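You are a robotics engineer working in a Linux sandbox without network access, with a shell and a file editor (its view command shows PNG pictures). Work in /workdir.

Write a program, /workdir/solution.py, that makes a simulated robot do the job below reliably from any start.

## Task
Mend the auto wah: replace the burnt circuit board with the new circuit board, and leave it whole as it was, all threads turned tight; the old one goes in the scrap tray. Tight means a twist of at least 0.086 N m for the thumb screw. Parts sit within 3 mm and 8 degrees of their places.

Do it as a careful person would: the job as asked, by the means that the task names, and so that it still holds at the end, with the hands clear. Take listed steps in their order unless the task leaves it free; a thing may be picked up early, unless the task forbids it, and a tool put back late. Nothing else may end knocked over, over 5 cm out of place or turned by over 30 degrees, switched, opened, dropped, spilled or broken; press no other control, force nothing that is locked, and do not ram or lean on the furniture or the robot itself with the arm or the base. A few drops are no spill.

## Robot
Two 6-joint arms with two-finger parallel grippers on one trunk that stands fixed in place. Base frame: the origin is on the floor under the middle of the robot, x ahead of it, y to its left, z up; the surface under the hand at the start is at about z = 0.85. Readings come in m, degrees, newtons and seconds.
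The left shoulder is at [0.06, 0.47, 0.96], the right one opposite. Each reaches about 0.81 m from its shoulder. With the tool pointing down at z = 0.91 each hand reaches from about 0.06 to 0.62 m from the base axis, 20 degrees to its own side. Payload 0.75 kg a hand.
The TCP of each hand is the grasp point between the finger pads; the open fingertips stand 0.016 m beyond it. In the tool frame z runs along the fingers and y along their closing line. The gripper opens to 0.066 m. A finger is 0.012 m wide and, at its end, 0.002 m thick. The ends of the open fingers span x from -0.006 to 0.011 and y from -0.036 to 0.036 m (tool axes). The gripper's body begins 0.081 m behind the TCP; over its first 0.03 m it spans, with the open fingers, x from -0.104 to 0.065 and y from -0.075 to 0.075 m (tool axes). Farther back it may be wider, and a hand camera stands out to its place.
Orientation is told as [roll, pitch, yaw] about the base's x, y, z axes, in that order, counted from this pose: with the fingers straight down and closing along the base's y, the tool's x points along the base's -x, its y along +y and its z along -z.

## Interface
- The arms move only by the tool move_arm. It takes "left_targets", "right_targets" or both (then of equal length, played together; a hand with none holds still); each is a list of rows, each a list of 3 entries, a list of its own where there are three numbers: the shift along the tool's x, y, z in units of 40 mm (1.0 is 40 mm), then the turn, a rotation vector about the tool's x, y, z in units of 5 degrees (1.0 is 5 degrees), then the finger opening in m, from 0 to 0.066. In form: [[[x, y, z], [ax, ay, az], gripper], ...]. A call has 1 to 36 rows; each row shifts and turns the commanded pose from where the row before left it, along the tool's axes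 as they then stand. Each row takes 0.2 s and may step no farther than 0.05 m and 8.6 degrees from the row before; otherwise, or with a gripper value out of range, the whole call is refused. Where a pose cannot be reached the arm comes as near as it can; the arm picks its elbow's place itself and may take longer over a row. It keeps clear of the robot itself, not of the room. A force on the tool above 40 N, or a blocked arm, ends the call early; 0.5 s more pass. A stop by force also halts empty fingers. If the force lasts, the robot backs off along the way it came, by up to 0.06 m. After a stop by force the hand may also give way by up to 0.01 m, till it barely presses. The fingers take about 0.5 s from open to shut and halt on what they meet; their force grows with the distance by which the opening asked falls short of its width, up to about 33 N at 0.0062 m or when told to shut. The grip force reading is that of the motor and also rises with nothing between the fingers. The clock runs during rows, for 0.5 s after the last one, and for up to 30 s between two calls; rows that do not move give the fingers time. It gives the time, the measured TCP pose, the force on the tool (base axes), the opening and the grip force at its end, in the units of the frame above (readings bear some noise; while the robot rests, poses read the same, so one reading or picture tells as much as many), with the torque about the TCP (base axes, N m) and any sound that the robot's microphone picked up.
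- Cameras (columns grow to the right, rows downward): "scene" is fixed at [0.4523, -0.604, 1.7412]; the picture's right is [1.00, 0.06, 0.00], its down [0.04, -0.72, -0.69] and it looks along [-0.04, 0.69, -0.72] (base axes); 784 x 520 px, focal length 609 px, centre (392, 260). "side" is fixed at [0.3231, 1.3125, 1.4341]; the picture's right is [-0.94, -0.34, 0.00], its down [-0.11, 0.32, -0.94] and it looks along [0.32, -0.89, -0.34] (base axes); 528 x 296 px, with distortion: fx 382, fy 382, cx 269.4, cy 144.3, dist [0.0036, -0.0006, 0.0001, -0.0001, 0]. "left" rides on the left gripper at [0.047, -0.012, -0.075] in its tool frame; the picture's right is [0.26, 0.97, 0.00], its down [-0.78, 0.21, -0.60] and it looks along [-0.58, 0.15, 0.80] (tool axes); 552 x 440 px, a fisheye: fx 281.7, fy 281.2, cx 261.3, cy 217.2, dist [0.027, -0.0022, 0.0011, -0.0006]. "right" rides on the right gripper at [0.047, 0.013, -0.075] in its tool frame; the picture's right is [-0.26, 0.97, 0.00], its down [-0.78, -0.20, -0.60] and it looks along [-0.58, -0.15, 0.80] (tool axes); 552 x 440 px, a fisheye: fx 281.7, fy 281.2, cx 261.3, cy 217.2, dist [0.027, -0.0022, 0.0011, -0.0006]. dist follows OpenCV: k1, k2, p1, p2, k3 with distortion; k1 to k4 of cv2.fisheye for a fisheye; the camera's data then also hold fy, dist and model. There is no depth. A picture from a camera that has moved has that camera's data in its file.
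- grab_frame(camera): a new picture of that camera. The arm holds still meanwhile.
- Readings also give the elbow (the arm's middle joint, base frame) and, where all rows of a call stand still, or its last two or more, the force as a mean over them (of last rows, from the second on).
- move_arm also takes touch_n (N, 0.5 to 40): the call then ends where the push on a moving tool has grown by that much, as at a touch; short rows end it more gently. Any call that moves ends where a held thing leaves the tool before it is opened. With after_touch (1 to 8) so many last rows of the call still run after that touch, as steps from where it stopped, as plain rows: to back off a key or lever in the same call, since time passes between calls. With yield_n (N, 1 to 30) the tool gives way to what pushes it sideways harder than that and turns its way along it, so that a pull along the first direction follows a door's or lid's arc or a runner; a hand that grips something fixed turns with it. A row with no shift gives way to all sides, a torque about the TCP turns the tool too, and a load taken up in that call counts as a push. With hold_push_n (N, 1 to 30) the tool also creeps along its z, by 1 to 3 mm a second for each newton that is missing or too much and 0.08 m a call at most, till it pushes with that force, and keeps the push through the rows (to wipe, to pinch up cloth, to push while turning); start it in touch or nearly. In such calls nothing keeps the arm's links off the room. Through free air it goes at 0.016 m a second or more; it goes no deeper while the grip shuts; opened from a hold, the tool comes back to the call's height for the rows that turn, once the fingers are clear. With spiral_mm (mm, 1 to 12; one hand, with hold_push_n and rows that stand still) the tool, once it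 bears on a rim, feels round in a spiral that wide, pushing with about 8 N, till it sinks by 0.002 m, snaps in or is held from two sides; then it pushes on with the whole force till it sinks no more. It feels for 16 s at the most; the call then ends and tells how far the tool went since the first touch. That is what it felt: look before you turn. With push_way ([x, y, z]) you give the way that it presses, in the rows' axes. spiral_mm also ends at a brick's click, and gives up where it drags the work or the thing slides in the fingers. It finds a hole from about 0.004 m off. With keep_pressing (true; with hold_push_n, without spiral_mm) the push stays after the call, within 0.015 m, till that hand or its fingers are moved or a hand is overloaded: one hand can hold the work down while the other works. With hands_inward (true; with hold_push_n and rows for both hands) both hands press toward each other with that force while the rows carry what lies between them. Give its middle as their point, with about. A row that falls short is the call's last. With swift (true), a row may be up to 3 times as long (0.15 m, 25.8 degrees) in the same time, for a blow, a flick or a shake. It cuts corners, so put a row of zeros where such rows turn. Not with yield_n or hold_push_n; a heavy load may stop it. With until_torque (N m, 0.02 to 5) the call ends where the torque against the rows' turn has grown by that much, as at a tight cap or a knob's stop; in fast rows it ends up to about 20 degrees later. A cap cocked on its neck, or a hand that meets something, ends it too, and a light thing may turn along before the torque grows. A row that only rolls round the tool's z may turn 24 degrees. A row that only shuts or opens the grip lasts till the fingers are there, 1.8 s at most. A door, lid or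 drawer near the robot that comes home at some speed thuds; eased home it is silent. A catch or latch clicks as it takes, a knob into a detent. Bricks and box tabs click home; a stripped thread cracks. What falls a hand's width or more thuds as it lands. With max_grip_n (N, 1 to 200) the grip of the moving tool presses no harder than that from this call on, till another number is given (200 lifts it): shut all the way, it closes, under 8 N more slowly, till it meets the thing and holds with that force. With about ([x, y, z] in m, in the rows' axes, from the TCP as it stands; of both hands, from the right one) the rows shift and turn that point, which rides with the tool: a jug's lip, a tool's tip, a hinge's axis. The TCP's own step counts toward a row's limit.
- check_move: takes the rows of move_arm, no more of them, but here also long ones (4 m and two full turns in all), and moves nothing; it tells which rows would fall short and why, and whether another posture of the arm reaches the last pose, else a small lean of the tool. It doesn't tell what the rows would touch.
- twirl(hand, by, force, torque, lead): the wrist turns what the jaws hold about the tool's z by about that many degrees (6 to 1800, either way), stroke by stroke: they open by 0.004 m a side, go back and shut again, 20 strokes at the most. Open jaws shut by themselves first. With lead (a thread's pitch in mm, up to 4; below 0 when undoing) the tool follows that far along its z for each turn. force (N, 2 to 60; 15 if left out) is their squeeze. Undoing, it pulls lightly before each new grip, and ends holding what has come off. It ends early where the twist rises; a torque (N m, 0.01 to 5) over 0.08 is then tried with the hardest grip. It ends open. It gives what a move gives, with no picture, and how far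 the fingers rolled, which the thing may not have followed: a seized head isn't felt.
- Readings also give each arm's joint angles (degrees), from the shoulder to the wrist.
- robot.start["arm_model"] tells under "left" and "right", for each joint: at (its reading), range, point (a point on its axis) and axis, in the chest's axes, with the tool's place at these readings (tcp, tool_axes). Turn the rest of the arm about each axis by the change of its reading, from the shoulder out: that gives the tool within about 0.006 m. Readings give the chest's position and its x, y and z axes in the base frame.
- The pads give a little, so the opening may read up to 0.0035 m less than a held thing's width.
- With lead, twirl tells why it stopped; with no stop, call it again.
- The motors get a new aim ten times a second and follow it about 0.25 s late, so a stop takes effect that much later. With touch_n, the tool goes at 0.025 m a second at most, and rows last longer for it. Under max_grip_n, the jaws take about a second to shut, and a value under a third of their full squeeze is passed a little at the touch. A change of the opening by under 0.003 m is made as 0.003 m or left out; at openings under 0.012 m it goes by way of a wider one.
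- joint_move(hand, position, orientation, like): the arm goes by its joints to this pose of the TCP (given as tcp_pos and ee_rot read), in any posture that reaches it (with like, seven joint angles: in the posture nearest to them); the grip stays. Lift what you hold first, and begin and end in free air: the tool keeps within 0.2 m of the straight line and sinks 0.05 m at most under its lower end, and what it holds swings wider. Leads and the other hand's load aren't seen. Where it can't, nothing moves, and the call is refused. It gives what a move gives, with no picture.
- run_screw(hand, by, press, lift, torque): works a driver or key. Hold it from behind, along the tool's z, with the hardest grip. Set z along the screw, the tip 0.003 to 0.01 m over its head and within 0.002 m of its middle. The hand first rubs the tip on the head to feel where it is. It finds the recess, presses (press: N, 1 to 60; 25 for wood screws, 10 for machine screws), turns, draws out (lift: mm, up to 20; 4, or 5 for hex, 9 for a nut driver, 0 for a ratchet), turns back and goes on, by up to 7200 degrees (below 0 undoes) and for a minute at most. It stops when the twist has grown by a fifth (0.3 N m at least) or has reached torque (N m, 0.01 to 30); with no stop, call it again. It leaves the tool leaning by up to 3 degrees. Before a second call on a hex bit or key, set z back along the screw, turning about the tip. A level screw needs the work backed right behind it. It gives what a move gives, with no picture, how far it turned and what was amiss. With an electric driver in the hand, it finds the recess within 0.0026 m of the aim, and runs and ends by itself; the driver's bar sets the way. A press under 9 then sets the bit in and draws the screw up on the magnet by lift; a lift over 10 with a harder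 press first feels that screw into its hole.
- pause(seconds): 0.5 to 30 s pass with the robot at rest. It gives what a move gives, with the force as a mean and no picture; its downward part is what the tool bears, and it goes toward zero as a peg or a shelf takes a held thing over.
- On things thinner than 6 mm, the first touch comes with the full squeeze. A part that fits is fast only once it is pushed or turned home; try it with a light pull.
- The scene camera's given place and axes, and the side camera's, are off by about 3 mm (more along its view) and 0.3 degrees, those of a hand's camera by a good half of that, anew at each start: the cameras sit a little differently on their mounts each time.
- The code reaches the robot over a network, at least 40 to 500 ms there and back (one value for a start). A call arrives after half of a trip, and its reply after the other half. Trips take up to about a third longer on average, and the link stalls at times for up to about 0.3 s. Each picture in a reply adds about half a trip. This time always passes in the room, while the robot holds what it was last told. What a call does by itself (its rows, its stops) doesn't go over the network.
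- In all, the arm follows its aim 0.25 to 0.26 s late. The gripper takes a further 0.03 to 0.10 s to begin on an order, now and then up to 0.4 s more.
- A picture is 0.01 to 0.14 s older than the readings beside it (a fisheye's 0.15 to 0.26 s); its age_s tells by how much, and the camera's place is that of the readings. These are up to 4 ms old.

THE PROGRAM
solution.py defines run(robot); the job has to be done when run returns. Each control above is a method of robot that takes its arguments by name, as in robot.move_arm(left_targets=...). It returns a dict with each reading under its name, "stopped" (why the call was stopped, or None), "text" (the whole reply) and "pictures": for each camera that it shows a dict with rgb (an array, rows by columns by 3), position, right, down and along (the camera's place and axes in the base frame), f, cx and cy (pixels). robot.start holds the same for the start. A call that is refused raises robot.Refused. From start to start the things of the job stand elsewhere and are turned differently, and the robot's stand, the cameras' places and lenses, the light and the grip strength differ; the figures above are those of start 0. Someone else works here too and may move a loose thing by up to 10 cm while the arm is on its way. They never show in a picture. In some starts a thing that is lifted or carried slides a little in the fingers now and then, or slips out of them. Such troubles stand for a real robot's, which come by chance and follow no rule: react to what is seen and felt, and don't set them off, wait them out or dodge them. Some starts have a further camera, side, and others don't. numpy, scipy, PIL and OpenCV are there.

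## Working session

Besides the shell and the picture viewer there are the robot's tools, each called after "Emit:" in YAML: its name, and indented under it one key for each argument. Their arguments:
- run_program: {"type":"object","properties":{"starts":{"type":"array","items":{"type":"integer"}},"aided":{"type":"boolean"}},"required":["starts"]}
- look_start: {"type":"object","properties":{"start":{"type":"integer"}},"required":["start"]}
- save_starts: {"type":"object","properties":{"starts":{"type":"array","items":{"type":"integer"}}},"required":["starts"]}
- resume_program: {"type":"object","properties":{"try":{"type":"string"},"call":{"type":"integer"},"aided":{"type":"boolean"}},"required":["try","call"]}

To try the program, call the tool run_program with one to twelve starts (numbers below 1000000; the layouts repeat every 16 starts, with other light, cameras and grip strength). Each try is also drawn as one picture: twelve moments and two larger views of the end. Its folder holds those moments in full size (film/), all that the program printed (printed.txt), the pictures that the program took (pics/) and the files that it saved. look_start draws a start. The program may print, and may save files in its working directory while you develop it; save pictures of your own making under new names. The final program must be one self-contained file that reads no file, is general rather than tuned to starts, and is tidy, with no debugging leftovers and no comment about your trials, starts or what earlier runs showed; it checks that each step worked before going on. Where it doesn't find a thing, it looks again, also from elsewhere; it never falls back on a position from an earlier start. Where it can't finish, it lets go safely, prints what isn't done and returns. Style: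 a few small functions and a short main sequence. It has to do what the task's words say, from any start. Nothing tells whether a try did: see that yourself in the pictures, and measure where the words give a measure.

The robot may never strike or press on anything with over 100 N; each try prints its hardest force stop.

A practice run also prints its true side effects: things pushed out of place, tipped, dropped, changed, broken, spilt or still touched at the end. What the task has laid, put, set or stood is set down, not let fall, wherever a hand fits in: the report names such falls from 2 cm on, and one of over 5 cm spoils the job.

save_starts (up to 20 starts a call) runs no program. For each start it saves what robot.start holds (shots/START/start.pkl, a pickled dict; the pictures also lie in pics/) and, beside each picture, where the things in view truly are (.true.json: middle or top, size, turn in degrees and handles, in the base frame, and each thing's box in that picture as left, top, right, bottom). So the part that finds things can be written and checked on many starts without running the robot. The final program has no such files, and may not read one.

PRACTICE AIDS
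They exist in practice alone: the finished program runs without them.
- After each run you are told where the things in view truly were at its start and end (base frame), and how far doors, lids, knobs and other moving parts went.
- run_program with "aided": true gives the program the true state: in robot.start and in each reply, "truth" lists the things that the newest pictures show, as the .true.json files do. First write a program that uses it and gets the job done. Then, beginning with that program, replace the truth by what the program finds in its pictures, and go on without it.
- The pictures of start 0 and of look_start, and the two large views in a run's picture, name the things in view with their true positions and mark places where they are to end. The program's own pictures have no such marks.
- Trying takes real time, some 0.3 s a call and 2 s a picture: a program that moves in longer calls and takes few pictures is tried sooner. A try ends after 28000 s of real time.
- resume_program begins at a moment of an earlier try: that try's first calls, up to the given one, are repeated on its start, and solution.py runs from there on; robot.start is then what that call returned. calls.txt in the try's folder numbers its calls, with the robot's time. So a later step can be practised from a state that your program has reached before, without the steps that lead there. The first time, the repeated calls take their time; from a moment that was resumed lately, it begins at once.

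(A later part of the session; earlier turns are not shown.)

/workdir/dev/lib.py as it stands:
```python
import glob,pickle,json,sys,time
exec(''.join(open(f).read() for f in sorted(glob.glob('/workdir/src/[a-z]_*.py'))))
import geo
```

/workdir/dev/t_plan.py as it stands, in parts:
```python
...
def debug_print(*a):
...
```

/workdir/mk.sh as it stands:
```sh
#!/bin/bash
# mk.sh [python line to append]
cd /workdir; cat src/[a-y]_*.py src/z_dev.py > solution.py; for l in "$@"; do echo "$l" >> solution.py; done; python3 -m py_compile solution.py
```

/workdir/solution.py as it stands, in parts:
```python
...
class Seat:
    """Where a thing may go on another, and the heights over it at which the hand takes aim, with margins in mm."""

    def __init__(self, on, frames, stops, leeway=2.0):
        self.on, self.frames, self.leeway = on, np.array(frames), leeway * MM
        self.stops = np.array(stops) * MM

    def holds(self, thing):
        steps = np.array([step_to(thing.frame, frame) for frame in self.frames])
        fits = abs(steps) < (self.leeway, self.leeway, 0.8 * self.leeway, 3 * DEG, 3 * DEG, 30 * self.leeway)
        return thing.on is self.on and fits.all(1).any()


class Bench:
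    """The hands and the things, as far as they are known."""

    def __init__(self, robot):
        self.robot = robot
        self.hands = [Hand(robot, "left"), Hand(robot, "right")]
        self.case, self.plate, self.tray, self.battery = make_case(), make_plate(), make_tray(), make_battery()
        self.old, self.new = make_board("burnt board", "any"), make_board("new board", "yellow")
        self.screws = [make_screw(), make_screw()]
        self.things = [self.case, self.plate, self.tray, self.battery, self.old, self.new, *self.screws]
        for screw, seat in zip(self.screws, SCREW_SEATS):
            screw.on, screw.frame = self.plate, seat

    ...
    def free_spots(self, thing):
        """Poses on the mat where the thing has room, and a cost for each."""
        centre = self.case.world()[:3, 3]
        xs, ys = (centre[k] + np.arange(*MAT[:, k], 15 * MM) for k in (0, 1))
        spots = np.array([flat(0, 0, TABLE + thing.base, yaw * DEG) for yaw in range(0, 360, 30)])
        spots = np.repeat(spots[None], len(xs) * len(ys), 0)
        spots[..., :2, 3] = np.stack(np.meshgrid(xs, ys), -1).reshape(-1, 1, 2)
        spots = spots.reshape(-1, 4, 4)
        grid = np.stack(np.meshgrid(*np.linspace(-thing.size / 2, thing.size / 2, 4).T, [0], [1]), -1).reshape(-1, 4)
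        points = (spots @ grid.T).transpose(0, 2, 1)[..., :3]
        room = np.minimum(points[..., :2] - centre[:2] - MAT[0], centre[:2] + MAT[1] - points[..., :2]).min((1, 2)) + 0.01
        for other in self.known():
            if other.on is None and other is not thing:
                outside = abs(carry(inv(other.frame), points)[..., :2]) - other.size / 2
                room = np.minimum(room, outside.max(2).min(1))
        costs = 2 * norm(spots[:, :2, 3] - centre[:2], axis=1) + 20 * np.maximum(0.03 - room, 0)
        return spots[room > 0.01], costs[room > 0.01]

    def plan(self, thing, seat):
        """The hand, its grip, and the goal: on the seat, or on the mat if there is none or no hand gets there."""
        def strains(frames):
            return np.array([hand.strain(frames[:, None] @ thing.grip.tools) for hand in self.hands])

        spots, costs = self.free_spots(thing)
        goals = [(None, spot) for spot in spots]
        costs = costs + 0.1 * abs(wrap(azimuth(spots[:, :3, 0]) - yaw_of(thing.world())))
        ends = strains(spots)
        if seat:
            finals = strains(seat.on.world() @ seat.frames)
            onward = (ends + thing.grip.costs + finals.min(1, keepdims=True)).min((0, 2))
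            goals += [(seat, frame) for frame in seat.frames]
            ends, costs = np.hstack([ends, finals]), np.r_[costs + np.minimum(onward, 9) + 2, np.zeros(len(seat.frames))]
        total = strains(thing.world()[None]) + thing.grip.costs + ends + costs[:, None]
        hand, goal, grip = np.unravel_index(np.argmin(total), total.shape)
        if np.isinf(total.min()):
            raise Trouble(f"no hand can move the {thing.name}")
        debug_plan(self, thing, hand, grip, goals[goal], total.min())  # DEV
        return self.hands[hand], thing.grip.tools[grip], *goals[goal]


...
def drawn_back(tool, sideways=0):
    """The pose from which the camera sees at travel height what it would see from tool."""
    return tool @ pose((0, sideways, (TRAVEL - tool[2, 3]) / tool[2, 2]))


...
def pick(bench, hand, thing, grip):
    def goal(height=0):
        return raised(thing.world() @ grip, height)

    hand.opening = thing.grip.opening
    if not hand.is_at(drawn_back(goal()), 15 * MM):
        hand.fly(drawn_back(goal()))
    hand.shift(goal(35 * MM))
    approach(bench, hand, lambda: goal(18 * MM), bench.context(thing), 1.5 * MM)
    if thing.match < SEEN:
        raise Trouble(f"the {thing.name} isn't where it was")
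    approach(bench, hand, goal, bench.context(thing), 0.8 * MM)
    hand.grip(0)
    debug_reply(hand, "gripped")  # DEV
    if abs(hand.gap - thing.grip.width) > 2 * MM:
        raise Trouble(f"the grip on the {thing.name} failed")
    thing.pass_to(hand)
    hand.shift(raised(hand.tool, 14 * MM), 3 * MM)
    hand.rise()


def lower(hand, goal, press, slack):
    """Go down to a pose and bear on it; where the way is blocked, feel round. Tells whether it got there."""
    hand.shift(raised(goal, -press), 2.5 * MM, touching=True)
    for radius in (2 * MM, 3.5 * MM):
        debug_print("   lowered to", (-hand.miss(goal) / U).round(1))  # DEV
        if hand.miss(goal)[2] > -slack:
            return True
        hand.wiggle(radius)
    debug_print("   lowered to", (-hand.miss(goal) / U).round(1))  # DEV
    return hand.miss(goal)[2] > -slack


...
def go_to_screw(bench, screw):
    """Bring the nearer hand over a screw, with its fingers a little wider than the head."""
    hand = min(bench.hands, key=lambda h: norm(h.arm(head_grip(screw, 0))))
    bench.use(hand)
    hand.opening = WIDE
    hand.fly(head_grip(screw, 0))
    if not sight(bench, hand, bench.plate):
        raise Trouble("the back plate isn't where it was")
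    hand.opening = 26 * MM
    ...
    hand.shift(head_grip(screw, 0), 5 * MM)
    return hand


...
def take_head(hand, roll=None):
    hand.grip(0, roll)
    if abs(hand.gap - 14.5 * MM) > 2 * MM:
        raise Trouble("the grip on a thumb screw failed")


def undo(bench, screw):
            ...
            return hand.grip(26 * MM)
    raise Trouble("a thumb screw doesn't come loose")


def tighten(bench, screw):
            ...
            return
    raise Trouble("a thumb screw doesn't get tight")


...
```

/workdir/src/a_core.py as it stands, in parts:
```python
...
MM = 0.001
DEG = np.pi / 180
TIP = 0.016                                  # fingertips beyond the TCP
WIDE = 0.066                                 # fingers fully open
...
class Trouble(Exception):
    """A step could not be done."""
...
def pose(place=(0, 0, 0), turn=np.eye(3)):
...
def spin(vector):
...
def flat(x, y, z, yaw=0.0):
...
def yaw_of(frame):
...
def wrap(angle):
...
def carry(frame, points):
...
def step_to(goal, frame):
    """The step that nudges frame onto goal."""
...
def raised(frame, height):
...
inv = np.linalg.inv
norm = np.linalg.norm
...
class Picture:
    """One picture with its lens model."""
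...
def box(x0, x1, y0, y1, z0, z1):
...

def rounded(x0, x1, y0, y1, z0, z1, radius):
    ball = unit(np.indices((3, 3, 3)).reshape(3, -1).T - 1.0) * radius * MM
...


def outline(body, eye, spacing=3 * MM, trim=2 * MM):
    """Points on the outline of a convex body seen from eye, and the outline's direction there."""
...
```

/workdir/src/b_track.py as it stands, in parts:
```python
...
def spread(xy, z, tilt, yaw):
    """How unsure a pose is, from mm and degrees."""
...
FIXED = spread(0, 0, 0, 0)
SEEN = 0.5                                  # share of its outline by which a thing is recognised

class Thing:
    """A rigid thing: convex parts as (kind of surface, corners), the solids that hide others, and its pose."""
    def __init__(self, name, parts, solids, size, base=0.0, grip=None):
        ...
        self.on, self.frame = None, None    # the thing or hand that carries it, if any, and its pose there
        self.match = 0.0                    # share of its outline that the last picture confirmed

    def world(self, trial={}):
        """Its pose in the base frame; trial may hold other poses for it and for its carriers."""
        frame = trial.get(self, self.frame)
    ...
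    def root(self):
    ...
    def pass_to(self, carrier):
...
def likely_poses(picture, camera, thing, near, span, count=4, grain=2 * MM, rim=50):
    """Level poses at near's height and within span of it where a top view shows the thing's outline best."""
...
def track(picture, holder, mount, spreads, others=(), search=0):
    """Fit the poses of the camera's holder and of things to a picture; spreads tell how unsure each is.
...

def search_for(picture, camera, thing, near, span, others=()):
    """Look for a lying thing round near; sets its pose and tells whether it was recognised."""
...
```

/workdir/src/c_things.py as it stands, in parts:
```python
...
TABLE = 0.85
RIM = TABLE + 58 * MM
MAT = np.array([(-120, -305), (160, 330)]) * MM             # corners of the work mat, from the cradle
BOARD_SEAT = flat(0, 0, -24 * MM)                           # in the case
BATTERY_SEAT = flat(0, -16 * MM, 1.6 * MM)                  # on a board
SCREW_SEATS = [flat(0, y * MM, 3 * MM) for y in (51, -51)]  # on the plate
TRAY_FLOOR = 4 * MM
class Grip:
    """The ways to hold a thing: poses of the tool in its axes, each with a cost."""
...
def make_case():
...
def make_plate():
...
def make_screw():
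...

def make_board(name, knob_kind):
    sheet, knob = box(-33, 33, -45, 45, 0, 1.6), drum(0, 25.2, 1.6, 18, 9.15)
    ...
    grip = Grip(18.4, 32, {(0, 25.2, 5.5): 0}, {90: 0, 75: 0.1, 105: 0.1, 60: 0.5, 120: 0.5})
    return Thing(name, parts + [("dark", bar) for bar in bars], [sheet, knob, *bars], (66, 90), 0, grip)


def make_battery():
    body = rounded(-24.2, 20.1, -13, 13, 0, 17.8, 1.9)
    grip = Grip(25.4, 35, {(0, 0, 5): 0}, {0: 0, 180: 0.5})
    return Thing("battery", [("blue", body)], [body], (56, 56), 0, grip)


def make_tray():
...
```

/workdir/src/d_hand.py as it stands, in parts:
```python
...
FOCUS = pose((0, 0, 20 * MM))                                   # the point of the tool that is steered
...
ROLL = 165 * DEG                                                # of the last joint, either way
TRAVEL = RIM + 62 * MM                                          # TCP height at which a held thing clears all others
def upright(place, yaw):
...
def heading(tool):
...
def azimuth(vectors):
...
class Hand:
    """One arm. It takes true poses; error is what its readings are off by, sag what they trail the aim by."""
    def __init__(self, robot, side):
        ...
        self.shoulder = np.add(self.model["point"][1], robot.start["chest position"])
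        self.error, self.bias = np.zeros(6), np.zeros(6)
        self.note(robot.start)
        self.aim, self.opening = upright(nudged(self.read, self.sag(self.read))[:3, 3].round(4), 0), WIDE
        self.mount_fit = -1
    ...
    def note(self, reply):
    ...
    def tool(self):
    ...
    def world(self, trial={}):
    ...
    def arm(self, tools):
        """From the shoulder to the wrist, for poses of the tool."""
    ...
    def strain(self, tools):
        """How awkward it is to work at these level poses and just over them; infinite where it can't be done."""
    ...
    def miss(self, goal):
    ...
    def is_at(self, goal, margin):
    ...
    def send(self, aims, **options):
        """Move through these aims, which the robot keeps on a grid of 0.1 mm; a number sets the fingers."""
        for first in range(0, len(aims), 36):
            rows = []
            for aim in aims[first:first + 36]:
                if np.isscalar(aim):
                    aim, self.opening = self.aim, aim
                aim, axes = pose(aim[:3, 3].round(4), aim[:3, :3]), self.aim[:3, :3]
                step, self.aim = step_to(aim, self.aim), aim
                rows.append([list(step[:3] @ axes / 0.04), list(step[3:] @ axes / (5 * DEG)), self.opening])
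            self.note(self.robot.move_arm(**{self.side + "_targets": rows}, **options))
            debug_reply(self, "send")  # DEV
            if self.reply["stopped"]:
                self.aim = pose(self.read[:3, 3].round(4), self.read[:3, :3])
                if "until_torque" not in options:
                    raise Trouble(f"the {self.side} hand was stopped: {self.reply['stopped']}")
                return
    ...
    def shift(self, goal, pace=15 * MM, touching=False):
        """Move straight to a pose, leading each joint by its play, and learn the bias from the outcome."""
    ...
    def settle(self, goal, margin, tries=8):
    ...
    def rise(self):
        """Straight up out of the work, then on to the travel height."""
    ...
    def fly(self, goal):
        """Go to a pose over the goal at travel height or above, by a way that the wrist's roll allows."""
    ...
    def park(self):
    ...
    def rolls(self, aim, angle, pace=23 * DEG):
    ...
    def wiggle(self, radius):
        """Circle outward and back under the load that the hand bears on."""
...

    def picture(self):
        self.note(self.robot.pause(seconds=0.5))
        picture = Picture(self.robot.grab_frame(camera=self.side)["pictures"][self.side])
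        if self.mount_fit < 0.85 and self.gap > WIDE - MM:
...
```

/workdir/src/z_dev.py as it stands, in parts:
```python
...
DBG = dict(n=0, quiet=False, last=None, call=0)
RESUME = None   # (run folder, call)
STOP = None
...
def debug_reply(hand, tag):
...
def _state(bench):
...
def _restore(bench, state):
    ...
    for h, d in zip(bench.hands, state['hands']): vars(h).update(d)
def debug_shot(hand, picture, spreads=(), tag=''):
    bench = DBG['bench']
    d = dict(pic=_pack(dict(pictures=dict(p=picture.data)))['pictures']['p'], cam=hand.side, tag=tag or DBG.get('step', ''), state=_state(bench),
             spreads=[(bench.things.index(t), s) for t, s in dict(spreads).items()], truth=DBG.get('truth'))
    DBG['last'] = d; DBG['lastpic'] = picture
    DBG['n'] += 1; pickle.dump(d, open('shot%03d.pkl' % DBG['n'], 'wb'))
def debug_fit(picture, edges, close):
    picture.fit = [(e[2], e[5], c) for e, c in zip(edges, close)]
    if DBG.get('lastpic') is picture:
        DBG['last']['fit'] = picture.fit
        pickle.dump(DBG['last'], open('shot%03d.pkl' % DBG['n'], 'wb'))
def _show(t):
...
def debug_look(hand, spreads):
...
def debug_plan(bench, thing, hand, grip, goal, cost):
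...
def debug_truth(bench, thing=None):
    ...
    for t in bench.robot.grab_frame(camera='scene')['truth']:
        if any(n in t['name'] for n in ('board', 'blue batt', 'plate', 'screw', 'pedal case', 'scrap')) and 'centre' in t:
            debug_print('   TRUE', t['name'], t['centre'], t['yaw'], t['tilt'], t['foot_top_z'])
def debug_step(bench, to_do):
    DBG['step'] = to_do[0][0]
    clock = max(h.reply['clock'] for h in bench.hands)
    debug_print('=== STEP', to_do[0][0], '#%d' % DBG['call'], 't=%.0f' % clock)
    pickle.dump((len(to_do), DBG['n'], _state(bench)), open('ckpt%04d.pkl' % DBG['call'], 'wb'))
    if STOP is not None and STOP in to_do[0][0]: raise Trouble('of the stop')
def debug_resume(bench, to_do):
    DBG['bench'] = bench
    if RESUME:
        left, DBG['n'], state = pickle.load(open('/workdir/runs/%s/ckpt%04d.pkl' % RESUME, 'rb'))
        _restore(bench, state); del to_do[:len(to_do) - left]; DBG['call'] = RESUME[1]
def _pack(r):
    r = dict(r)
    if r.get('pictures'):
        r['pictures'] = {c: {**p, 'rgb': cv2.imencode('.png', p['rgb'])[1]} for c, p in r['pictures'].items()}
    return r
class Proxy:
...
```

```bash
cd /workdir && rm -rf src_old2 && cp -r src src_old2 && python3 - <<'E'
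import re
def sub(path, a, b, n=1):
    s=open(path).read(); assert s.count(a)>=1, (path,a); open(path,'w').write(s.replace(a,b) if n==0 else s.replace(a,b,n))
p='src/b_track.py'
sub(p,'SEEN = 0.5 ','SEEN = 0.6 ')
sub(p,'''        self.match = 0.0                    # share of its outline that the last picture confirmed
''','''        self.match = 0.0                    # share of its outline that the last picture confirmed
        self.twin = None                    # another thing that looks much like it
        self.reversible = True              # it looks the same when turned half round
''')
s=open(p).read(); s=s[:s.index('def search_for')]+'''def search_for(picture, camera, thing, near, span, others, heights=(0,)):
    """Look for a thing round near, lying flat or askew at some heights; sets its pose if it is recognised."""
    holder = Thing("camera", [], [], ())
    holder.frame = pose(camera[:3, 3])
    before, thing.on, fits = (thing.on, thing.frame), None, [(0, near)]
    for height in heights:
        spreads = {holder: spread(0, 4, 1, 0), thing: spread(4, 8, 12, 5) if height else spread(4, 0, 0, 5)}
        for thing.frame in likely_poses(picture, camera, thing, raised(near, height), span):
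            frame = track(picture, holder, pose(turn=camera[:3, :3]), spreads, others)[thing]
            if thing.twin not in others or norm(step_to(frame, thing.twin.world())[:3]) > 30 * MM:
                fits.append((thing.match, frame))
    debug_print("   search", thing.name, [(round(float(m), 2), f[:3, 3].round(3).tolist(), round(yaw_of(f) / DEG)) for m, f in fits[1:]])  # DEV
    good = 0.85 * max(match for match, _ in fits)
    thing.match, frame = next(fit for fit in fits if fit[0] >= good)
    if thing.reversible and frame[:2, 0] @ near[:2, 0] < 0:
        frame = frame @ flat(0, 0, 0, np.pi)
    thing.on, thing.frame = (None, frame) if thing.match > SEEN else before
    return thing.match > SEEN
'''
open(p,'w').write(s)
p='src/c_things.py'
sub(p,'''    body = rounded(-24.2, 20.1, -13, 13, 0, 17.8, 1.9)
    grip = Grip(25.4, 35, {(0, 0, 5): 0}, {0: 0, 180: 0.5})
    return Thing("battery", [("blue", body)], [body], (56, 56), 0, grip)
''','''    top, body = box(-24.4, 20.1, -12.9, 12.9, 17, 17), box(-24, 20, -12.9, 12.9, 0, 17)
    grip = Grip(25.4, 35, {(0, 0, 5): 0}, {0: 0, 180: 0.5})
    return Thing("battery", [("blue", top)], [body], (56, 56), 0, grip)
''')
sub(p,'''    return Thing(name, parts + [("dark", bar) for bar in bars], [sheet, knob, *bars], (66, 90), 0, grip)
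''','''    board = Thing(name, parts + [("dark", bar) for bar in bars], [sheet, knob, *bars], (66, 90), 0, grip)
    board.reversible = False
    return board
''')
sub(p,'''def make_board(''','''def make_lid():
    """The closed pedal as it looks from afar."""
    lid = make_plate()
    lid.name = "pedal"
    lid.parts += [("dark", carry(seat, make_screw().solids[0])) for seat in SCREW_SEATS]
    return lid


def make_board(''')
p='src/a_core.py'
s=open(p).read(); a=s.index('def rounded'); b=s.index('def outline'); open(p,'w').write(s[:a]+s[b:])
p='src/d_hand.py'
sub(p,'''        self.error, self.bias = np.zeros(6), np.zeros(6)
''','''        self.error, self.bias = np.zeros(6), np.zeros(6)
        self.anchor = self.error            # the error as last seen at the pedal
''')
sub(p,'''                if "until_torque" not in options:
''','''                if "until_torque" not in options or "torque" not in self.reply["stopped"]:
''')
sub(p,'''    def picture(self):
        self.note(self.robot.pause(seconds=0.5))
''','''    def wait(self):
        self.note(self.robot.pause(seconds=0.5))

    def picture(self):
        self.wait()
''')
E
cat > src/e_bench.py <<'E'


# ---------------------------------------------------------------- what is where

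LYING = spread(15, 0, 0, 10)
SEATED = spread(0.7, 0, 0, 0.7)
HELD = spread(1, 1, 1.5, 2)
UNSURE = spread(3, 3, 4, 4)
THREADED = spread(0, 2, 0, 0)
PERCHES = np.array([0, 12, 35, 58]) * MM    # heights over the table at which a fallen thing may rest


class Seat:
    """Where a thing may go on another, and the heights over it at which the hand takes aim, with margins in mm."""

    def __init__(self, on, frames, stops, leeway=2.0):
        self.on, self.frames, self.leeway = on, np.array(frames), leeway * MM
        self.stops = np.array(stops) * MM

    def fits(self, thing):
        steps = np.array([step_to(thing.world(), frame) for frame in self.on.world() @ self.frames])
        limits = (self.leeway, self.leeway, 0.8 * self.leeway, 3 * DEG, 3 * DEG, 30 * self.leeway)
        return (abs(steps) < limits).all(1).any()

    def holds(self, thing):
        return thing.on is self.on and self.fits(thing)


class Bench:
    """The hands and the things, as far as they are known."""

    def __init__(self, robot):
        self.robot = robot
        self.hands = [Hand(robot, "left"), Hand(robot, "right")]
        self.case, self.plate, self.tray, self.battery = make_case(), make_plate(), make_tray(), make_battery()
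        self.old, self.new = make_board("burnt board", "any"), make_board("new board", "yellow")
        self.old.twin, self.new.twin = self.new, self.old
        self.screws = [make_screw(), make_screw()]
        self.things = [self.case, self.plate, self.tray, self.battery, self.old, self.new, *self.screws]
        self.plate.on, self.plate.frame = self.case, np.eye(4)
        for screw, seat in zip(self.screws, SCREW_SEATS):
            screw.on, screw.frame = self.plate, seat

    def known(self):
        return [thing for thing in self.things if thing.frame is not None and thing.root().frame is not None]

    def load(self, hand):
        return next((thing for thing in self.things if thing.on is hand), None)

    def context(self, thing):
        """What to look at in order to place a thing, and how unsure each is."""
        if thing is self.case and self.plate.on is not None:
            return {self.plate: FIXED} if self.plate.on is thing else {}
        if thing in self.screws:
            return {self.plate: FIXED, thing: THREADED}
        if thing.on is None or thing is self.plate:
            return {thing: FIXED}
        return {thing: SEATED, **self.context(thing.on)}

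    def check_load(self, hand, picture):
        """Fit the pose of what the hand holds; it may have slid or swung in the fingers."""
        thing, fits = self.load(hand), []
        held = thing.frame
        for swing, doubt, search in ((0, HELD, 0), *((angle, UNSURE, 24) for angle in (0, 10, -10, 20, -20, 30, -30))):
            thing.frame = FOCUS @ pose(turn=spin((0, swing * DEG, 0))) @ inv(FOCUS) @ held
            frame = track(picture, hand, hand.mount, {hand: FIXED, thing: doubt}, self.known(), search)[thing]
            fits.append((thing.match, frame))
            if thing.match > 0.8:
                break
        good = 0.95 * max(match for match, _ in fits)
        thing.match, frame = next(fit for fit in fits if fit[0] >= good)
        thing.frame = frame if thing.match > SEEN else held
        debug_print("   load", _show(thing), [round(float(m), 2) for m, _ in fits])  # DEV

    def look(self, hand, spreads, search=0):
        """Correct the poses of the hand, its load and the things by a picture; tells whether the first was seen."""
        picture = hand.picture()
        debug_shot(hand, picture, spreads, search)  # DEV
        if self.load(hand):
            self.check_load(hand, picture)
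        if not spreads:
            return True
        doubt = UNSURE if not hand.error.any() else spread(3, 2, 0.5, 2) if search else spread(1.5, 1.5, 0.25, 0.5)
        poses = track(picture, hand, hand.mount, {hand: doubt, **spreads}, self.known(), search)
        seen = [thing for thing in spreads if thing.match > SEEN]
        for thing in seen:
            hand.error, thing.frame = step_to(poses[hand], hand.read), poses[thing]
            if thing.root() is self.case or not hand.anchor.any():
                hand.anchor = hand.error
        debug_look(hand, spreads)  # DEV
        return next(iter(spreads)) in seen

    def use(self, hand):
        for other in self.hands:
            if other is not hand:
                other.park()

    def views(self, near, hand):
        """Pictures of a place with their cameras' poses: the scene camera's first, unless a hand is there already."""
        for offset in ((0, 0), None)[::1 if hand else -1] + ((-0.06, 0.08), (-0.06, -0.08), (0.04, 0.16), (0.04, -0.16)):
            if offset is None:
                self.use(None)
                picture = Picture(self.robot.grab_frame(camera="scene")["pictures"]["scene"])
                yield picture, picture.frame
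            else:
                view = upright((*near[:2, 3] + offset - (0.04, 0), TABLE + 0.2), 0)
                eye = min(self.hands, key=lambda h: norm(h.arm(view)) - 0.1 * (h is hand))
                self.use(eye)
                eye.opening = WIDE
                eye.fly(view)
                picture = eye.picture()
                debug_shot(eye, picture, {}, 0)  # DEV
                yield picture, eye.tool @ eye.mount

    def find(self, thing, near, span, hand=None):
        """Search for a thing round a place, from one view after another."""
        others = [other for other in self.known() if other is not thing and other.root() is not thing]
        face = make_lid() if thing is self.case is self.plate.on else thing
        near = flat(*near[:2, 3], RIM if thing is self.case else TABLE + thing.base, yaw_of(near))
        for picture, camera in self.views(near, hand):
            heights = PERCHES if hand and thing.grip and picture.fisheye else (0,)
            if search_for(picture, camera, face, near, span, others, heights):
                thing.on, thing.frame = None, face.frame
                return
        raise Trouble(f"the {face.name} was not found")

    def free_spots(self, thing):
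        """Poses on the mat where the thing has room, and a cost for each."""
        centre = self.case.world()[:3, 3]
        xs, ys = (centre[k] + np.arange(*MAT[:, k], 15 * MM) for k in (0, 1))
        spots = np.array([flat(0, 0, TABLE + thing.base, yaw * DEG) for yaw in range(0, 360, 30)])
        spots = np.repeat(spots[None], len(xs) * len(ys), 0)
        spots[..., :2, 3] = np.stack(np.meshgrid(xs, ys), -1).reshape(-1, 1, 2)
        spots = spots.reshape(-1, 4, 4)
        grid = np.stack(np.meshgrid(*np.linspace(-thing.size / 2, thing.size / 2, 4).T, [0], [1]), -1).reshape(-1, 4)
        points = (spots @ grid.T).transpose(0, 2, 1)[..., :3]
        inside = np.minimum(points[..., :2] - centre[:2] - MAT[0], centre[:2] + MAT[1] - points[..., :2])
        room = inside.min((1, 2)) + 0.01
        for other in self.known():
            if other.on is None and other is not thing:
                outside = abs(carry(inv(other.frame), points)[..., :2]) - other.size / 2
                room = np.minimum(room, outside.max(2).min(1))
        costs = 2 * norm(spots[:, :2, 3] - centre[:2], axis=1) + 20 * np.maximum(0.03 - room, 0)
        costs += 0.1 * abs(wrap(azimuth(spots[:, :3, 0]) - yaw_of(thing.world())))
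        return spots[room > 0.01], costs[room > 0.01]

    def spot_for(self, hand, thing):
        """The best place on the mat for what the hand holds."""
        spots, costs = self.free_spots(thing)
        return spots[np.argmin(costs + np.minimum(hand.strain(spots @ inv(thing.frame)), 9))]

    def plan(self, thing, seat):
        """The hand, its grip, and the goal: on the seat, or on the mat if there is none or no hand gets there."""
        def strains(frames):
            return np.array([hand.strain(frames[:, None] @ thing.grip.tools) for hand in self.hands])

        spots, costs = self.free_spots(thing)
        goals, ends = [(None, spot) for spot in spots], strains(spots)
        if seat:
            finals = strains(seat.on.world() @ seat.frames)
            onward = (ends + thing.grip.costs + finals.min(1, keepdims=True)).min((0, 2))
            costs = costs + np.minimum(onward, 9) + 2
            if norm(step_to(thing.world(), seat.on.world())[:2]) > 0.09:
                goals += [(seat, frame) for frame in seat.frames]
                ends, costs = np.hstack([ends, finals]), np.r_[costs, np.zeros(len(seat.frames))]
        total = strains(thing.world()[None]) + thing.grip.costs + ends + costs[:, None]
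        hand, goal, grip = np.unravel_index(np.argmin(total), total.shape)
        if np.isinf(total.min()):
            raise Trouble(f"no hand can move the {thing.name}")
        debug_plan(self, thing, hand, grip, goals[goal], total.min())  # DEV
        return self.hands[hand], thing.grip.tools[grip], *goals[goal]
E
cat > src/f_moves.py <<'E'


# ---------------------------------------------------------------- picking and placing

def drawn_back(tool):
    """The pose from which the camera sees at travel height what it would see from tool."""
    return tool @ pose((0, 0, (TRAVEL - tool[2, 3]) / tool[2, 2]))


def visit(bench, hand, thing, tool):
    """Fly over a thing, as for a pose of the tool, and look at it; if it isn't there, search for it."""
    bench.use(hand)
    hand.opening, hand.error = WIDE, hand.anchor
    hand.fly(drawn_back(tool))
    spreads = bench.context(thing)
    if thing.root() is not bench.case:
        spreads[thing.root()] = LYING
    if not bench.look(hand, spreads, search=40):
        missing = thing if any(other.match > SEEN for other in spreads) else thing.root()
        bench.find(missing, missing.world(), 0.13, hand)
        raise Trouble(f"the {missing.name} was not where it had been")


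def approach(bench, hand, goal, thing, margin):
    """Steer to goal(), which each picture of a thing makes more exact; tells whether that was seen."""
    hand.settle(goal(), 2.5 * MM, tries=2)
    for _ in range(3):
        seen = bench.look(hand, bench.context(thing)) or bench.look(hand, bench.context(thing), search=10)
        near = hand.is_at(goal(), 2.5 * MM)
        hand.settle(goal(), margin)
        if near:
            break
    return seen


def pick(bench, hand, thing, grip):
    def goal(height=0):
        return raised(thing.world() @ grip, height)

    hand.opening = thing.grip.opening
    hand.shift(goal(35 * MM))
    if not approach(bench, hand, lambda: goal(18 * MM), thing, 1.5 * MM):
        raise Trouble(f"the {thing.name} has shifted")
    approach(bench, hand, goal, thing, 0.8 * MM)
    hand.grip(0)
    debug_reply(hand, "gripped")  # DEV
    if abs(hand.gap - thing.grip.width) > 2 * MM:
        raise Trouble(f"the grip on the {thing.name} failed")
    thing.pass_to(hand)
    hand.shift(raised(hand.tool, 14 * MM), 3 * MM)
    hand.rise()


def lower(hand, goal):
    """Go down to a pose; where the way is blocked, feel round for it."""
    hand.shift(goal, 2.5 * MM, touching=True)
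    for radius in (2 * MM, 3.5 * MM, None):
        debug_print("   lowered to", (-hand.miss(goal) / U).round(1))  # DEV
        if hand.miss(goal)[2] > -6 * MM:
            return
        if radius is None:
            raise Trouble("the way down is blocked")
        hand.wiggle(radius)


def insert(bench, hand, thing, seat, goal):
    """Bring the held thing down stop by stop, and rub it home until it is seen to sit."""
    for stop, (height, margin) in enumerate(seat.stops):
        lower(hand, goal(height))
        seen = approach(bench, hand, lambda: goal(height), seat.on, margin)
        if thing.match < SEEN or not (seen or stop):
            raise Trouble(f"the {thing.name} can't be lined up with the {seat.on.name}")
    hand.shift(goal(-4 * MM), 2.5 * MM, touching=True)
    debug_print("   pressed to", (-hand.miss(goal()) / U).round(1))  # DEV
    for radius in (2 * MM, 3.5 * MM):
        hand.wiggle(radius)
        bench.look(hand, bench.context(seat.on))
        debug_print("   rubbed to", (-hand.miss(goal()) / U).round(1))  # DEV
        debug_truth(bench, thing)  # DEV
        if seat.fits(thing):
            return
    raise Trouble(f"the {thing.name} doesn't go home")


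def put(bench, hand, thing, seat, frame):
    """Set the held thing on a seat or on the mat; tells whether it was seen there afterwards."""
    def goal(height=0):
        return raised(frame if seat is None else seat.on.world() @ frame, height) @ inv(thing.frame)

    hand.fly(goal())
    bench.look(hand, {})
    if seat:
        insert(bench, hand, thing, seat, goal)
    else:
        hand.settle(goal(15 * MM), 2 * MM, tries=3)
        hand.shift(goal(-4 * MM), 3 * MM, touching=True)
    debug_reply(hand, "down")  # DEV
    hand.grip(thing.grip.opening)
    thing.on, thing.frame = seat and seat.on, frame
    hand.shift(raised(hand.tool, 25 * MM), 5 * MM)
    hand.opening = WIDE
    hand.shift(raised(hand.tool, 10 * MM))
    seen = bench.look(hand, {**bench.context(thing), thing: UNSURE if seat else LYING}, search=16)
    if seen and seat and seat.holds(thing):
        thing.frame = frame
    debug_truth(bench, thing)  # DEV
    return seen


def move(bench, thing, seat=None):
    """Take a thing one stage on its way to a seat, or to the mat; tells whether it got through that stage."""
    hand, grip, seat, frame = bench.plan(thing, seat)
    if seat:                                # the empty hand goes there first, to learn how its readings are off
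        visit(bench, hand, seat.on, seat.on.world() @ frame @ grip)
        approach(bench, hand, lambda: raised(seat.on.world() @ frame @ grip, seat.stops[0, 0]), seat.on, 3 * MM)
    error, planned = hand.error, thing.world()
    visit(bench, hand, thing, planned @ grip)
    if (abs(step_to(thing.world(), planned)) > spread(15, 15, 8, 8)).any():
        return False
    pick(bench, hand, thing, grip)
    if seat:
        hand.error = error
    return put(bench, hand, thing, seat, frame)


def bring(bench, thing, seat):
    return seat.holds(thing) or (move(bench, thing, seat) and seat.holds(thing))


def let_go(bench):
    """After a mishap: set down what a hand still holds, or else note where it fell and free the fingers."""
    for hand in bench.hands:
        if hand.opening > 0:
            continue
        hand.wait()
        thing = bench.load(hand)
        if thing and abs(hand.gap - thing.grip.width) < 3 * MM:
            put(bench, hand, thing, None, bench.spot_for(hand, thing))
            continue
        if thing:
            thing.on, thing.frame = None, flat(*thing.world()[:2, 3], TABLE + thing.base, yaw_of(thing.world()))
        hand.grip(min(hand.gap + 8 * MM, WIDE))
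        hand.rise()
        if thing:
            bench.find(thing, thing.frame, 0.13, hand)


# ---------------------------------------------------------------- the thumb screws

LOOSE = 2 * MM                              # a head that stands higher than this over the plate is not down


def head_grip(screw, yaw, height=0):
    return upright(carry(screw.world(), (0, 0, 3 * MM + TIP + height)), yaw)


def go_to_screw(bench, screw):
    """Bring the nearer hand over a screw, with its fingers a little wider than the head."""
    hand = min(bench.hands, key=lambda h: norm(h.arm(head_grip(screw, 0))))
    visit(bench, hand, screw, head_grip(screw, 0))
    hand.opening = 26 * MM
    if not approach(bench, hand, lambda: head_grip(screw, 0, 12 * MM), screw, 1.5 * MM):
        raise Trouble("the back plate has shifted")
    hand.shift(head_grip(screw, 0), 5 * MM)
    return hand


def take_head(bench, hand, screw, roll):
    """Open the fingers, wind the wrist back to this angle and grip the head; tells how high that stands."""
    hand.grip(26 * MM, roll)
    yaw = heading(hand.tool)
    approach(bench, hand, lambda: head_grip(screw, yaw), screw, 1.1 * MM)
    hand.grip(0)
    if abs(hand.gap - 14.5 * MM) > 2 * MM:
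        raise Trouble("the grip on a thumb screw failed")
    return screw.frame[2, 3] - SCREW_SEATS[0][2, 3]


def undo(bench, screw):
    """Turn a screw back until it has risen out of its thread."""
    hand = go_to_screw(bench, screw)
    for stroke in range(12):
        height = take_head(bench, hand, screw, -ROLL)
        hand.send(hand.rolls(hand.aim, ROLL))
        if stroke >= 7 and height > LOOSE:
            hand.grip(26 * MM)
            return True
    raise Trouble("a thumb screw doesn't come loose")


def tighten(bench, screw):
    """Turn a screw in until its head is down and it resists with well over the twist that counts as tight."""
    hand = go_to_screw(bench, screw)
    for _ in range(12):
        height = take_head(bench, hand, screw, ROLL)
        hand.shift(raised(hand.tool, -1.5 * MM), touching=True)
        hand.send(hand.rolls(hand.aim, -ROLL, 9.5 * DEG), until_torque=0.15)
        debug_reply(hand, "turned %.1f" % (height / MM))  # DEV
        if hand.reply["stopped"] and height < LOOSE:
            hand.grip(26 * MM)
            debug_truth(bench, screw)  # DEV
            return True
    raise Trouble("a thumb screw doesn't get tight")
E
cat > src/g_job.py <<'E'


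# ---------------------------------------------------------------- the job

def survey(bench):
    """Find the pedal, the new board and the tray, and show the pedal to each hand that can work at it."""
    bench.find(bench.case, flat(0.38, 0.05, 0), 0.25)
    for thing in (bench.new, bench.tray):
        bench.find(thing, flat(0.38, bench.case.frame[1, 3] - 0.15, 0), 0.25)
    view, doubt = upright(bench.case.frame[:3, 3], 0), spread(15, 0, 0, 0.5)
    for hand in sorted(bench.hands, key=lambda h: norm(h.arm(view))):
        if np.isfinite(hand.strain(bench.case.frame @ bench.plate.grip.tools)).any():
            bench.use(hand)
            hand.fly(view)
            if not bench.look(hand, {bench.plate: FIXED, bench.case: doubt}, search=50):
                raise Trouble("the pedal was not recognised from close by")
            doubt = FIXED
    return True


def open_pedal(bench):
    if not move(bench, bench.plate):
        return False
    bench.old.on, bench.old.frame = bench.case, BOARD_SEAT
    bench.battery.on, bench.battery.frame = bench.old, BATTERY_SEAT
    return True


def steps(bench):
    """What to do, in order; each function tells whether it saw its step done."""
    in_tray = Seat(bench.tray, [flat(0, 0, TRAY_FLOOR, yaw * DEG) for yaw in (0, 15, -15, 90, -90, 180, 165, -165)],
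                   [(32, 2)], leeway=8)
    on_pins = Seat(bench.case, [BOARD_SEAT], [(28, 0.5), (11, 0.45)])
    in_pocket = Seat(bench.new, [BATTERY_SEAT], [(26, 2), (10, 0.45)])
    on_case = Seat(bench.case, [np.eye(4)], [(13, 0.6), (6, 0.4)])
    return [
        ("find the things", survey),
        ("undo the first screw", undo, bench.screws[0]),
        ("undo the second screw", undo, bench.screws[1]),
        ("take off the back plate", open_pedal),
        ("take out the battery", move, bench.battery),
        ("take out the burnt board", move, bench.old, in_tray),
        ("fit the new board", bring, bench.new, on_pins),
        ("put the burnt board in the scrap tray", bring, bench.old, in_tray),
        ("put the battery back", bring, bench.battery, in_pocket),
        ("put the back plate on", bring, bench.plate, on_case),
        ("tighten the first screw", tighten, bench.screws[0]),
        ("tighten the second screw", tighten, bench.screws[1]),
    ]


def attempt(bench, step, *things, tries=8):
    """Try a step until it is done, each time with empty hands."""
    for _ in range(tries):
        try:
            let_go(bench)
            if step(bench, *things):
                return True
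        except (Trouble, bench.robot.Refused) as trouble:
            print(f"Setback: {trouble}.")
            debug_trouble(bench, trouble)  # DEV
    return False


def withdraw(bench):
    bench.use(None)
    return True


def run(robot):
    robot = Proxy(robot)  # DEV
    bench = Bench(robot)
    to_do = steps(bench)
    debug_resume(bench, to_do)  # DEV
    while to_do and attempt(bench, *to_do[0][1:]):
        to_do.pop(0)
        if debug_step(bench, to_do): break  # DEV
    attempt(bench, withdraw)
    print("Not done: " + ", ".join(step[0] for step in to_do) + "." if to_do else "The auto wah is mended.")
    debug_truth(bench)  # DEV
E
python3 - <<'E'
def sub(path, a, b):
    s=open(path).read(); assert s.count(a)==1, (path,a); open(path,'w').write(s.replace(a,b))
p='/workdir/src/z_dev.py'
sub(p,"def debug_shot(hand, picture, spreads=(), tag=''):","def debug_shot(hand, picture, spreads=(), search=0, tag=''):")
sub(p,"truth=DBG.get('truth'))","truth=DBG.get('truth'), search=search, call=DBG['call'])")
sub(p,"""    DBG['last'] = d; DBG['lastpic'] = picture
    DBG['n'] += 1; pickle.dump(d, open('shot%03d.pkl' % DBG['n'], 'wb'))
""","""    DBG['last'] = d; DBG['lastpic'] = picture; DBG['dump'] = bool(spreads)
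    DBG['n'] += 1; pickle.dump(d, open('shot%03d.pkl' % DBG['n'], 'wb'))
    if not spreads: debug_print('   SHOT', DBG['n'], '#%d' % DBG['call'], hand.side)
""")
sub(p,"""    if DBG.get('lastpic') is picture:
        DBG['last']['fit'] = picture.fit
""","""    if DBG.get('lastpic') is picture:
        DBG['last']['fit'] = picture.fit
""")
sub(p,"""        if any(n in t['name'] for n in ('board', 'blue batt', 'plate', 'screw', 'pedal case', 'scrap')) and 'centre' in t:""",
"""        names = ('board', 'blue batt', 'plate', 'screw', 'pedal case', 'scrap') if thing is None else (thing.name.split()[0].replace('battery', 'blue batt'), 'pedal case')
        if any(n in t['name'] for n in names) and 'centre' in t:""")
s=open(p).read(); a=s.index('def debug_step'); b=s.index('def debug_resume')
s=s[:a]+'''def debug_step(bench, to_do):
    DBG['step'] = to_do[0][0] if to_do else 'end'
    clock = max(h.reply['clock'] for h in bench.hands)
    debug_print('=== STEP', DBG['step'], '#%d' % DBG['call'], 't=%.0f' % clock)
    pickle.dump((len(to_do), DBG['n'], _state(bench)), open('ckpt%04d.pkl' % DBG['call'], 'wb'))
    DBG['to_do'] = to_do
    return STOP is not None and STOP in DBG['step']
def debug_trouble(bench, trouble):
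    debug_print('!!! TROUBLE', trouble, '#%d' % DBG['call'], 't=%.0f' % max(h.reply['clock'] for h in bench.hands))
    debug_truth(bench)
    if 'to_do' in DBG: pickle.dump((len(DBG['to_do']), DBG['n'], _state(bench)), open('ckpt%04d.pkl' % DBG['call'], 'wb'))
    DBG['troubles'] = DBG.get('troubles', 0) + 1
    if DBG['troubles'] > MAX_TROUBLES: raise SystemError('too many troubles')
MAX_TROUBLES = 8
'''+s[b:]
s=s.replace("_restore(bench, state); del to_do[:len(to_do) - left]; DBG['call'] = RESUME[1]","_restore(bench, state); del to_do[:len(to_do) - left]; DBG['call'] = RESUME[1]\n    DBG['to_do'] = to_do")
open(p,'w').write(s)
E
./mk.sh; cat dev/t_plan.py dev/t_find.py
```

```text
exec(open('/workdir/dev/lib.py').read())
def debug_print(*a):
    if a[0].startswith('   PLAN'): print(*a)
def move(b,t,seat):
    h,g,onto,f=b.plan(t,seat);t.on,t.frame=onto and onto.on,f
    return onto is seat
class R: pass
for i in range(16):
    r=R();r.start=pickle.load(open(f'/workdir/shots/{i}/start.pkl','rb'))
    r.grab_frame=lambda camera:r.start
    b=Bench(r);S=steps(b);t0=time.time()
    for h in b.hands: h.fly=h.park=lambda *a:None
    b.look=lambda *a,**k:True
    survey(b);print(i,b.case.frame[:2,3],round(yaw_of(b.case.frame)/DEG,1),[round(float(min(norm(h.arm(head_grip(s,0))) for h in b.hands)),3) for s in b.screws])
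    for s in S[3:10]:
        try: s[1](b,*s[2:])
        except Trouble as e: print('  FAIL',e)
    print('  %.1fs'%(time.time()-t0))
exec(open('/workdir/dev/lib.py').read())
DBG['quiet']=len(sys.argv)<2
for i in range(16):
    s=pickle.load(open(f'/workdir/shots/{i}/start.pkl','rb'))
    T=json.load(open(f'/workdir/shots/{i}/pics/000_scene.true.json'));T=T if isinstance(T,list) else T['things']
    T={t['name']:t for t in T}
    pic=Picture(s['pictures']['scene']);out=[];t0=time.time()
    plate=make_plate();plate.parts+=[('dark',carry(f,make_screw().parts[0][1])) for f in SCREW_SEATS]
    for th,nm,near,span,per in((plate,'back plate',flat(.38,.05,RIM),.25,180),(make_board('new','yellow'),'new circuit board',flat(.36,-.1,TABLE),.25,360),(make_tray(),'scrap tray',flat(.36,-.1,TABLE),.25,180)):
        ok=search_for(pic,pic.frame,th,near,span)
        t=T[nm];out.append((round(float(th.match),2),((th.frame[:2,3]-t['centre'][:2])/MM).round().tolist(),round((yaw_of(th.frame)/DEG-t['yaw']-90+per/2)%per-per/2)) if ok else ('NO',th.match))
    print(i,out,'%.1fs'%(time.time()-t0))
```

```bash
cd /workdir && python3 - <<'E'
def sub(path, a, b):
    s=open(path).read(); assert s.count(a)==1, (path,a); open(path,'w').write(s.replace(a,b))
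p='/workdir/src/e_bench.py'
sub(p,'''        """Pictures of a place with their cameras' poses: the scene camera's first, unless a hand is there already."""
        for offset in ((0, 0), None)[::1 if hand else -1] + ((-0.06, 0.08), (-0.06, -0.08), (0.04, 0.16), (0.04, -0.16)):
            if offset is None:
                self.use(None)
''','''        """Pictures of a place with their cameras' poses: the scene camera's first, unless a hand is there already."""
        offsets = [(0, 0), (-0.06, 0.08), (-0.06, -0.08), (0.04, 0.16), (0.04, -0.16)]
        for offset in offsets + [None] if hand else [None] + offsets:
            if offset is None:
''')
sub(p,'''        for thing in seen:
            hand.error, thing.frame = step_to(poses[hand], hand.read), poses[thing]
            if thing.root() is self.case or not hand.anchor.any():
                hand.anchor = hand.error
''','''        for thing in seen:
            hand.error, root = step_to(poses[hand], hand.read), thing.root()
            thing.frame, root.frame = poses[thing], poses.get(root, root.frame)
            if root is self.case or not hand.anchor.any():
                hand.anchor = hand.error
''')
p='/workdir/src/f_moves.py'
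sub(p,'''        if hand.opening > 0:
            continue
        hand.wait()
        thing = bench.load(hand)
        if thing and abs(hand.gap - thing.grip.width) < 3 * MM:
''','''        thing = bench.load(hand)
        if hand.opening and not thing:
            continue
        hand.wait()
        if thing and not hand.opening and abs(hand.gap - thing.grip.width) < 3 * MM:
''')
sub(p,'''    for _ in range(12):
        height = take_head(bench, hand, screw, ROLL)''','''    for twist in [0.15] * 8 + [0.11] * 4:   # fingers that slip on the head before the first still reach the second
        height = take_head(bench, hand, screw, ROLL)''')
sub(p,'until_torque=0.15)','until_torque=twist)')
p='/workdir/src/d_hand.py'
sub(p,'''            rows = []
            for aim in aims[first:first + 36]:
                if np.isscalar(aim):
                    aim, self.opening = self.aim, aim
                aim, axes = pose(aim[:3, 3].round(4), aim[:3, :3]), self.aim[:3, :3]
                step, self.aim = step_to(aim, self.aim), aim
                rows.append([list(step[:3] @ axes / 0.04), list(step[3:] @ axes / (5 * DEG)), self.opening])
            self.note(self.robot.move_arm(**{self.side + "_targets": rows}, **options))
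''','''            rows, last, opening = [], self.aim, self.opening
            for aim in aims[first:first + 36]:
                if np.isscalar(aim):
                    aim, opening = last, aim
                aim, axes = pose(aim[:3, 3].round(4), aim[:3, :3]), last[:3, :3]
                step, last = step_to(aim, last), aim
                rows.append([list(step[:3] @ axes / 0.04), list(step[3:] @ axes / (5 * DEG)), opening])
            self.note(self.robot.move_arm(**{self.side + "_targets": rows}, **options))
            self.aim, self.opening = last, opening
''')
E
cat > dev/t_plan.py <<'E'
exec(open('/workdir/dev/lib.py').read())
def debug_print(*a):
    if a[0].startswith('   PLAN') and len(sys.argv)>1: print(*a)
def move(b,t,seat=None):
    h,g,onto,f=b.plan(t,seat);t.on,t.frame=onto and onto.on,f; N.append(h.side[0]+t.name.split()[0]+('>' if onto else ''))
    return True
class R: Refused=KeyError
for i in range(16):
    r=R();r.start=pickle.load(open(f'/workdir/shots/{i}/start.pkl','rb')); N=[]
    T=json.load(open(f'/workdir/shots/{i}/pics/000_scene.true.json'))['things']; T={t['name']:t for t in T}
    r.grab_frame=lambda camera:r.start
    b=Bench(r);S=steps(b);t0=time.time()
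    for h in b.hands: h.fly=h.park=lambda *a:None
    b.look=lambda *a,**k:True
    survey(b)
    out=[(round(float(th.match),2),((th.frame[:2,3]-T[n]['centre'][:2])/MM).round().tolist(),round((yaw_of(th.frame)/DEG-T[n]['yaw']-90+per/2)%per-per/2)) for th,n,per in((b.case,'back plate',360),(b.new,'new circuit board',360),(b.tray,'scrap tray',180))]
    for s in S[3:10]:
        if not attempt(b,*s[1:]): print('FAIL',s[0])
    print(i,out,' '.join(N),'%.1fs'%(time.time()-t0))
E
python3 dev/t_plan.py; ./mk.sh
```

```text
0 [(0.0, [0.0, -1.0], 0), (0.96, [-2.0, 1.0], 0), (0.89, [-3.0, 8.0], 0)] lback lbattery rburnt> rnew lnew> lbattery> lback> 2.4s
1 [(0.0, [3.0, 3.0], 0), (0.79, [3.0, 4.0], -1), (0.9, [3.0, -6.0], -1)] lback lbattery lburnt lnew> lburnt rburnt> lbattery> lback> 2.1s
2 [(0.0, [-2.0, -11.0], 0), (0.87, [-2.0, -5.0], 0), (0.85, [-3.0, 7.0], 0)] lback lbattery lburnt rnew lnew> lburnt rburnt> lbattery> lback> 2.2s
3 [(0.0, [8.0, -3.0], 0), (0.61, [5.0, 0.0], 0), (0.94, [10.0, 13.0], 0)] lback lbattery rburnt> lnew> lbattery> lback> 2.0s
4 [(0.0, [4.0, -4.0], 0), (0.91, [5.0, -2.0], 0), (0.92, [1.0, 5.0], 1)] lback lbattery lburnt lnew> lburnt rburnt> lbattery> lback> 2.1s
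5 [(0.0, [4.0, 1.0], 0), (0.95, [5.0, 4.0], 0), (0.88, [3.0, 7.0], 0)] lback lbattery rburnt> rnew> lbattery> lback> 1.9s
6 [(0.0, [-2.0, -2.0], 0), (0.88, [-1.0, 2.0], 0), (0.9, [-5.0, 8.0], 1)] lback rbattery rburnt> rnew> rbattery> lback> 2.0s
7 [(0.0, [-2.0, 7.0], 0), (0.84, [-2.0, 5.0], 0), (0.85, [-1.0, 2.0], 0)] lback lbattery lburnt rnew> rburnt> lbattery> lback> 2.2s
8 [(0.0, [6.0, -8.0], 0), (0.91, [3.0, -4.0], 0), (0.92, [3.0, 8.0], 0)] lback lbattery lburnt> lnew> lbattery> lback> 2.1s
9 [(0.0, [-3.0, -7.0], 0), (0.78, [-3.0, -3.0], 0), (0.94, [-2.0, 6.0], 0)] lback lbattery lburnt> lnew> lbattery> lback> 2.1s
10 [(0.0, [6.0, -0.0], 0), (0.9, [7.0, 4.0], 0), (0.92, [6.0, 13.0], 0)] lback lbattery rburnt> rnew> lbattery> lback> 2.1s
11 [(0.0, [3.0, -11.0], 0), (0.9, [3.0, -7.0], 0), (0.9, [1.0, 6.0], 1)] lback lbattery lburnt> rnew lnew> lbattery> lback> 2.1s
12 [(0.0, [6.0, -10.0], 0), (0.86, [4.0, -5.0], 0), (0.93, [-0.0, 1.0], 1)] lback lbattery lburnt> lnew> lbattery> lback> 2.1s
13 [(0.0, [1.0, -12.0], 0), (0.96, [-1.0, -9.0], 0), (0.92, [0.0, -6.0], 0)] rback rbattery rburnt> rnew> rbattery> rback> 2.1s
14 [(0.0, [3.0, -1.0], 0), (0.87, [1.0, 2.0], 0), (0.92, [-1.0, 6.0], 0)] lback lbattery lburnt lnew> rburnt> lbattery> lback> 2.5s
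15 [(0.0, [-2.0, -1.0], 0), (0.88, [-4.0, 2.0], 0), (0.92, [-10.0, 5.0], 0)] lback lbattery rburnt> lnew> lbattery> lback> 2.0s
```

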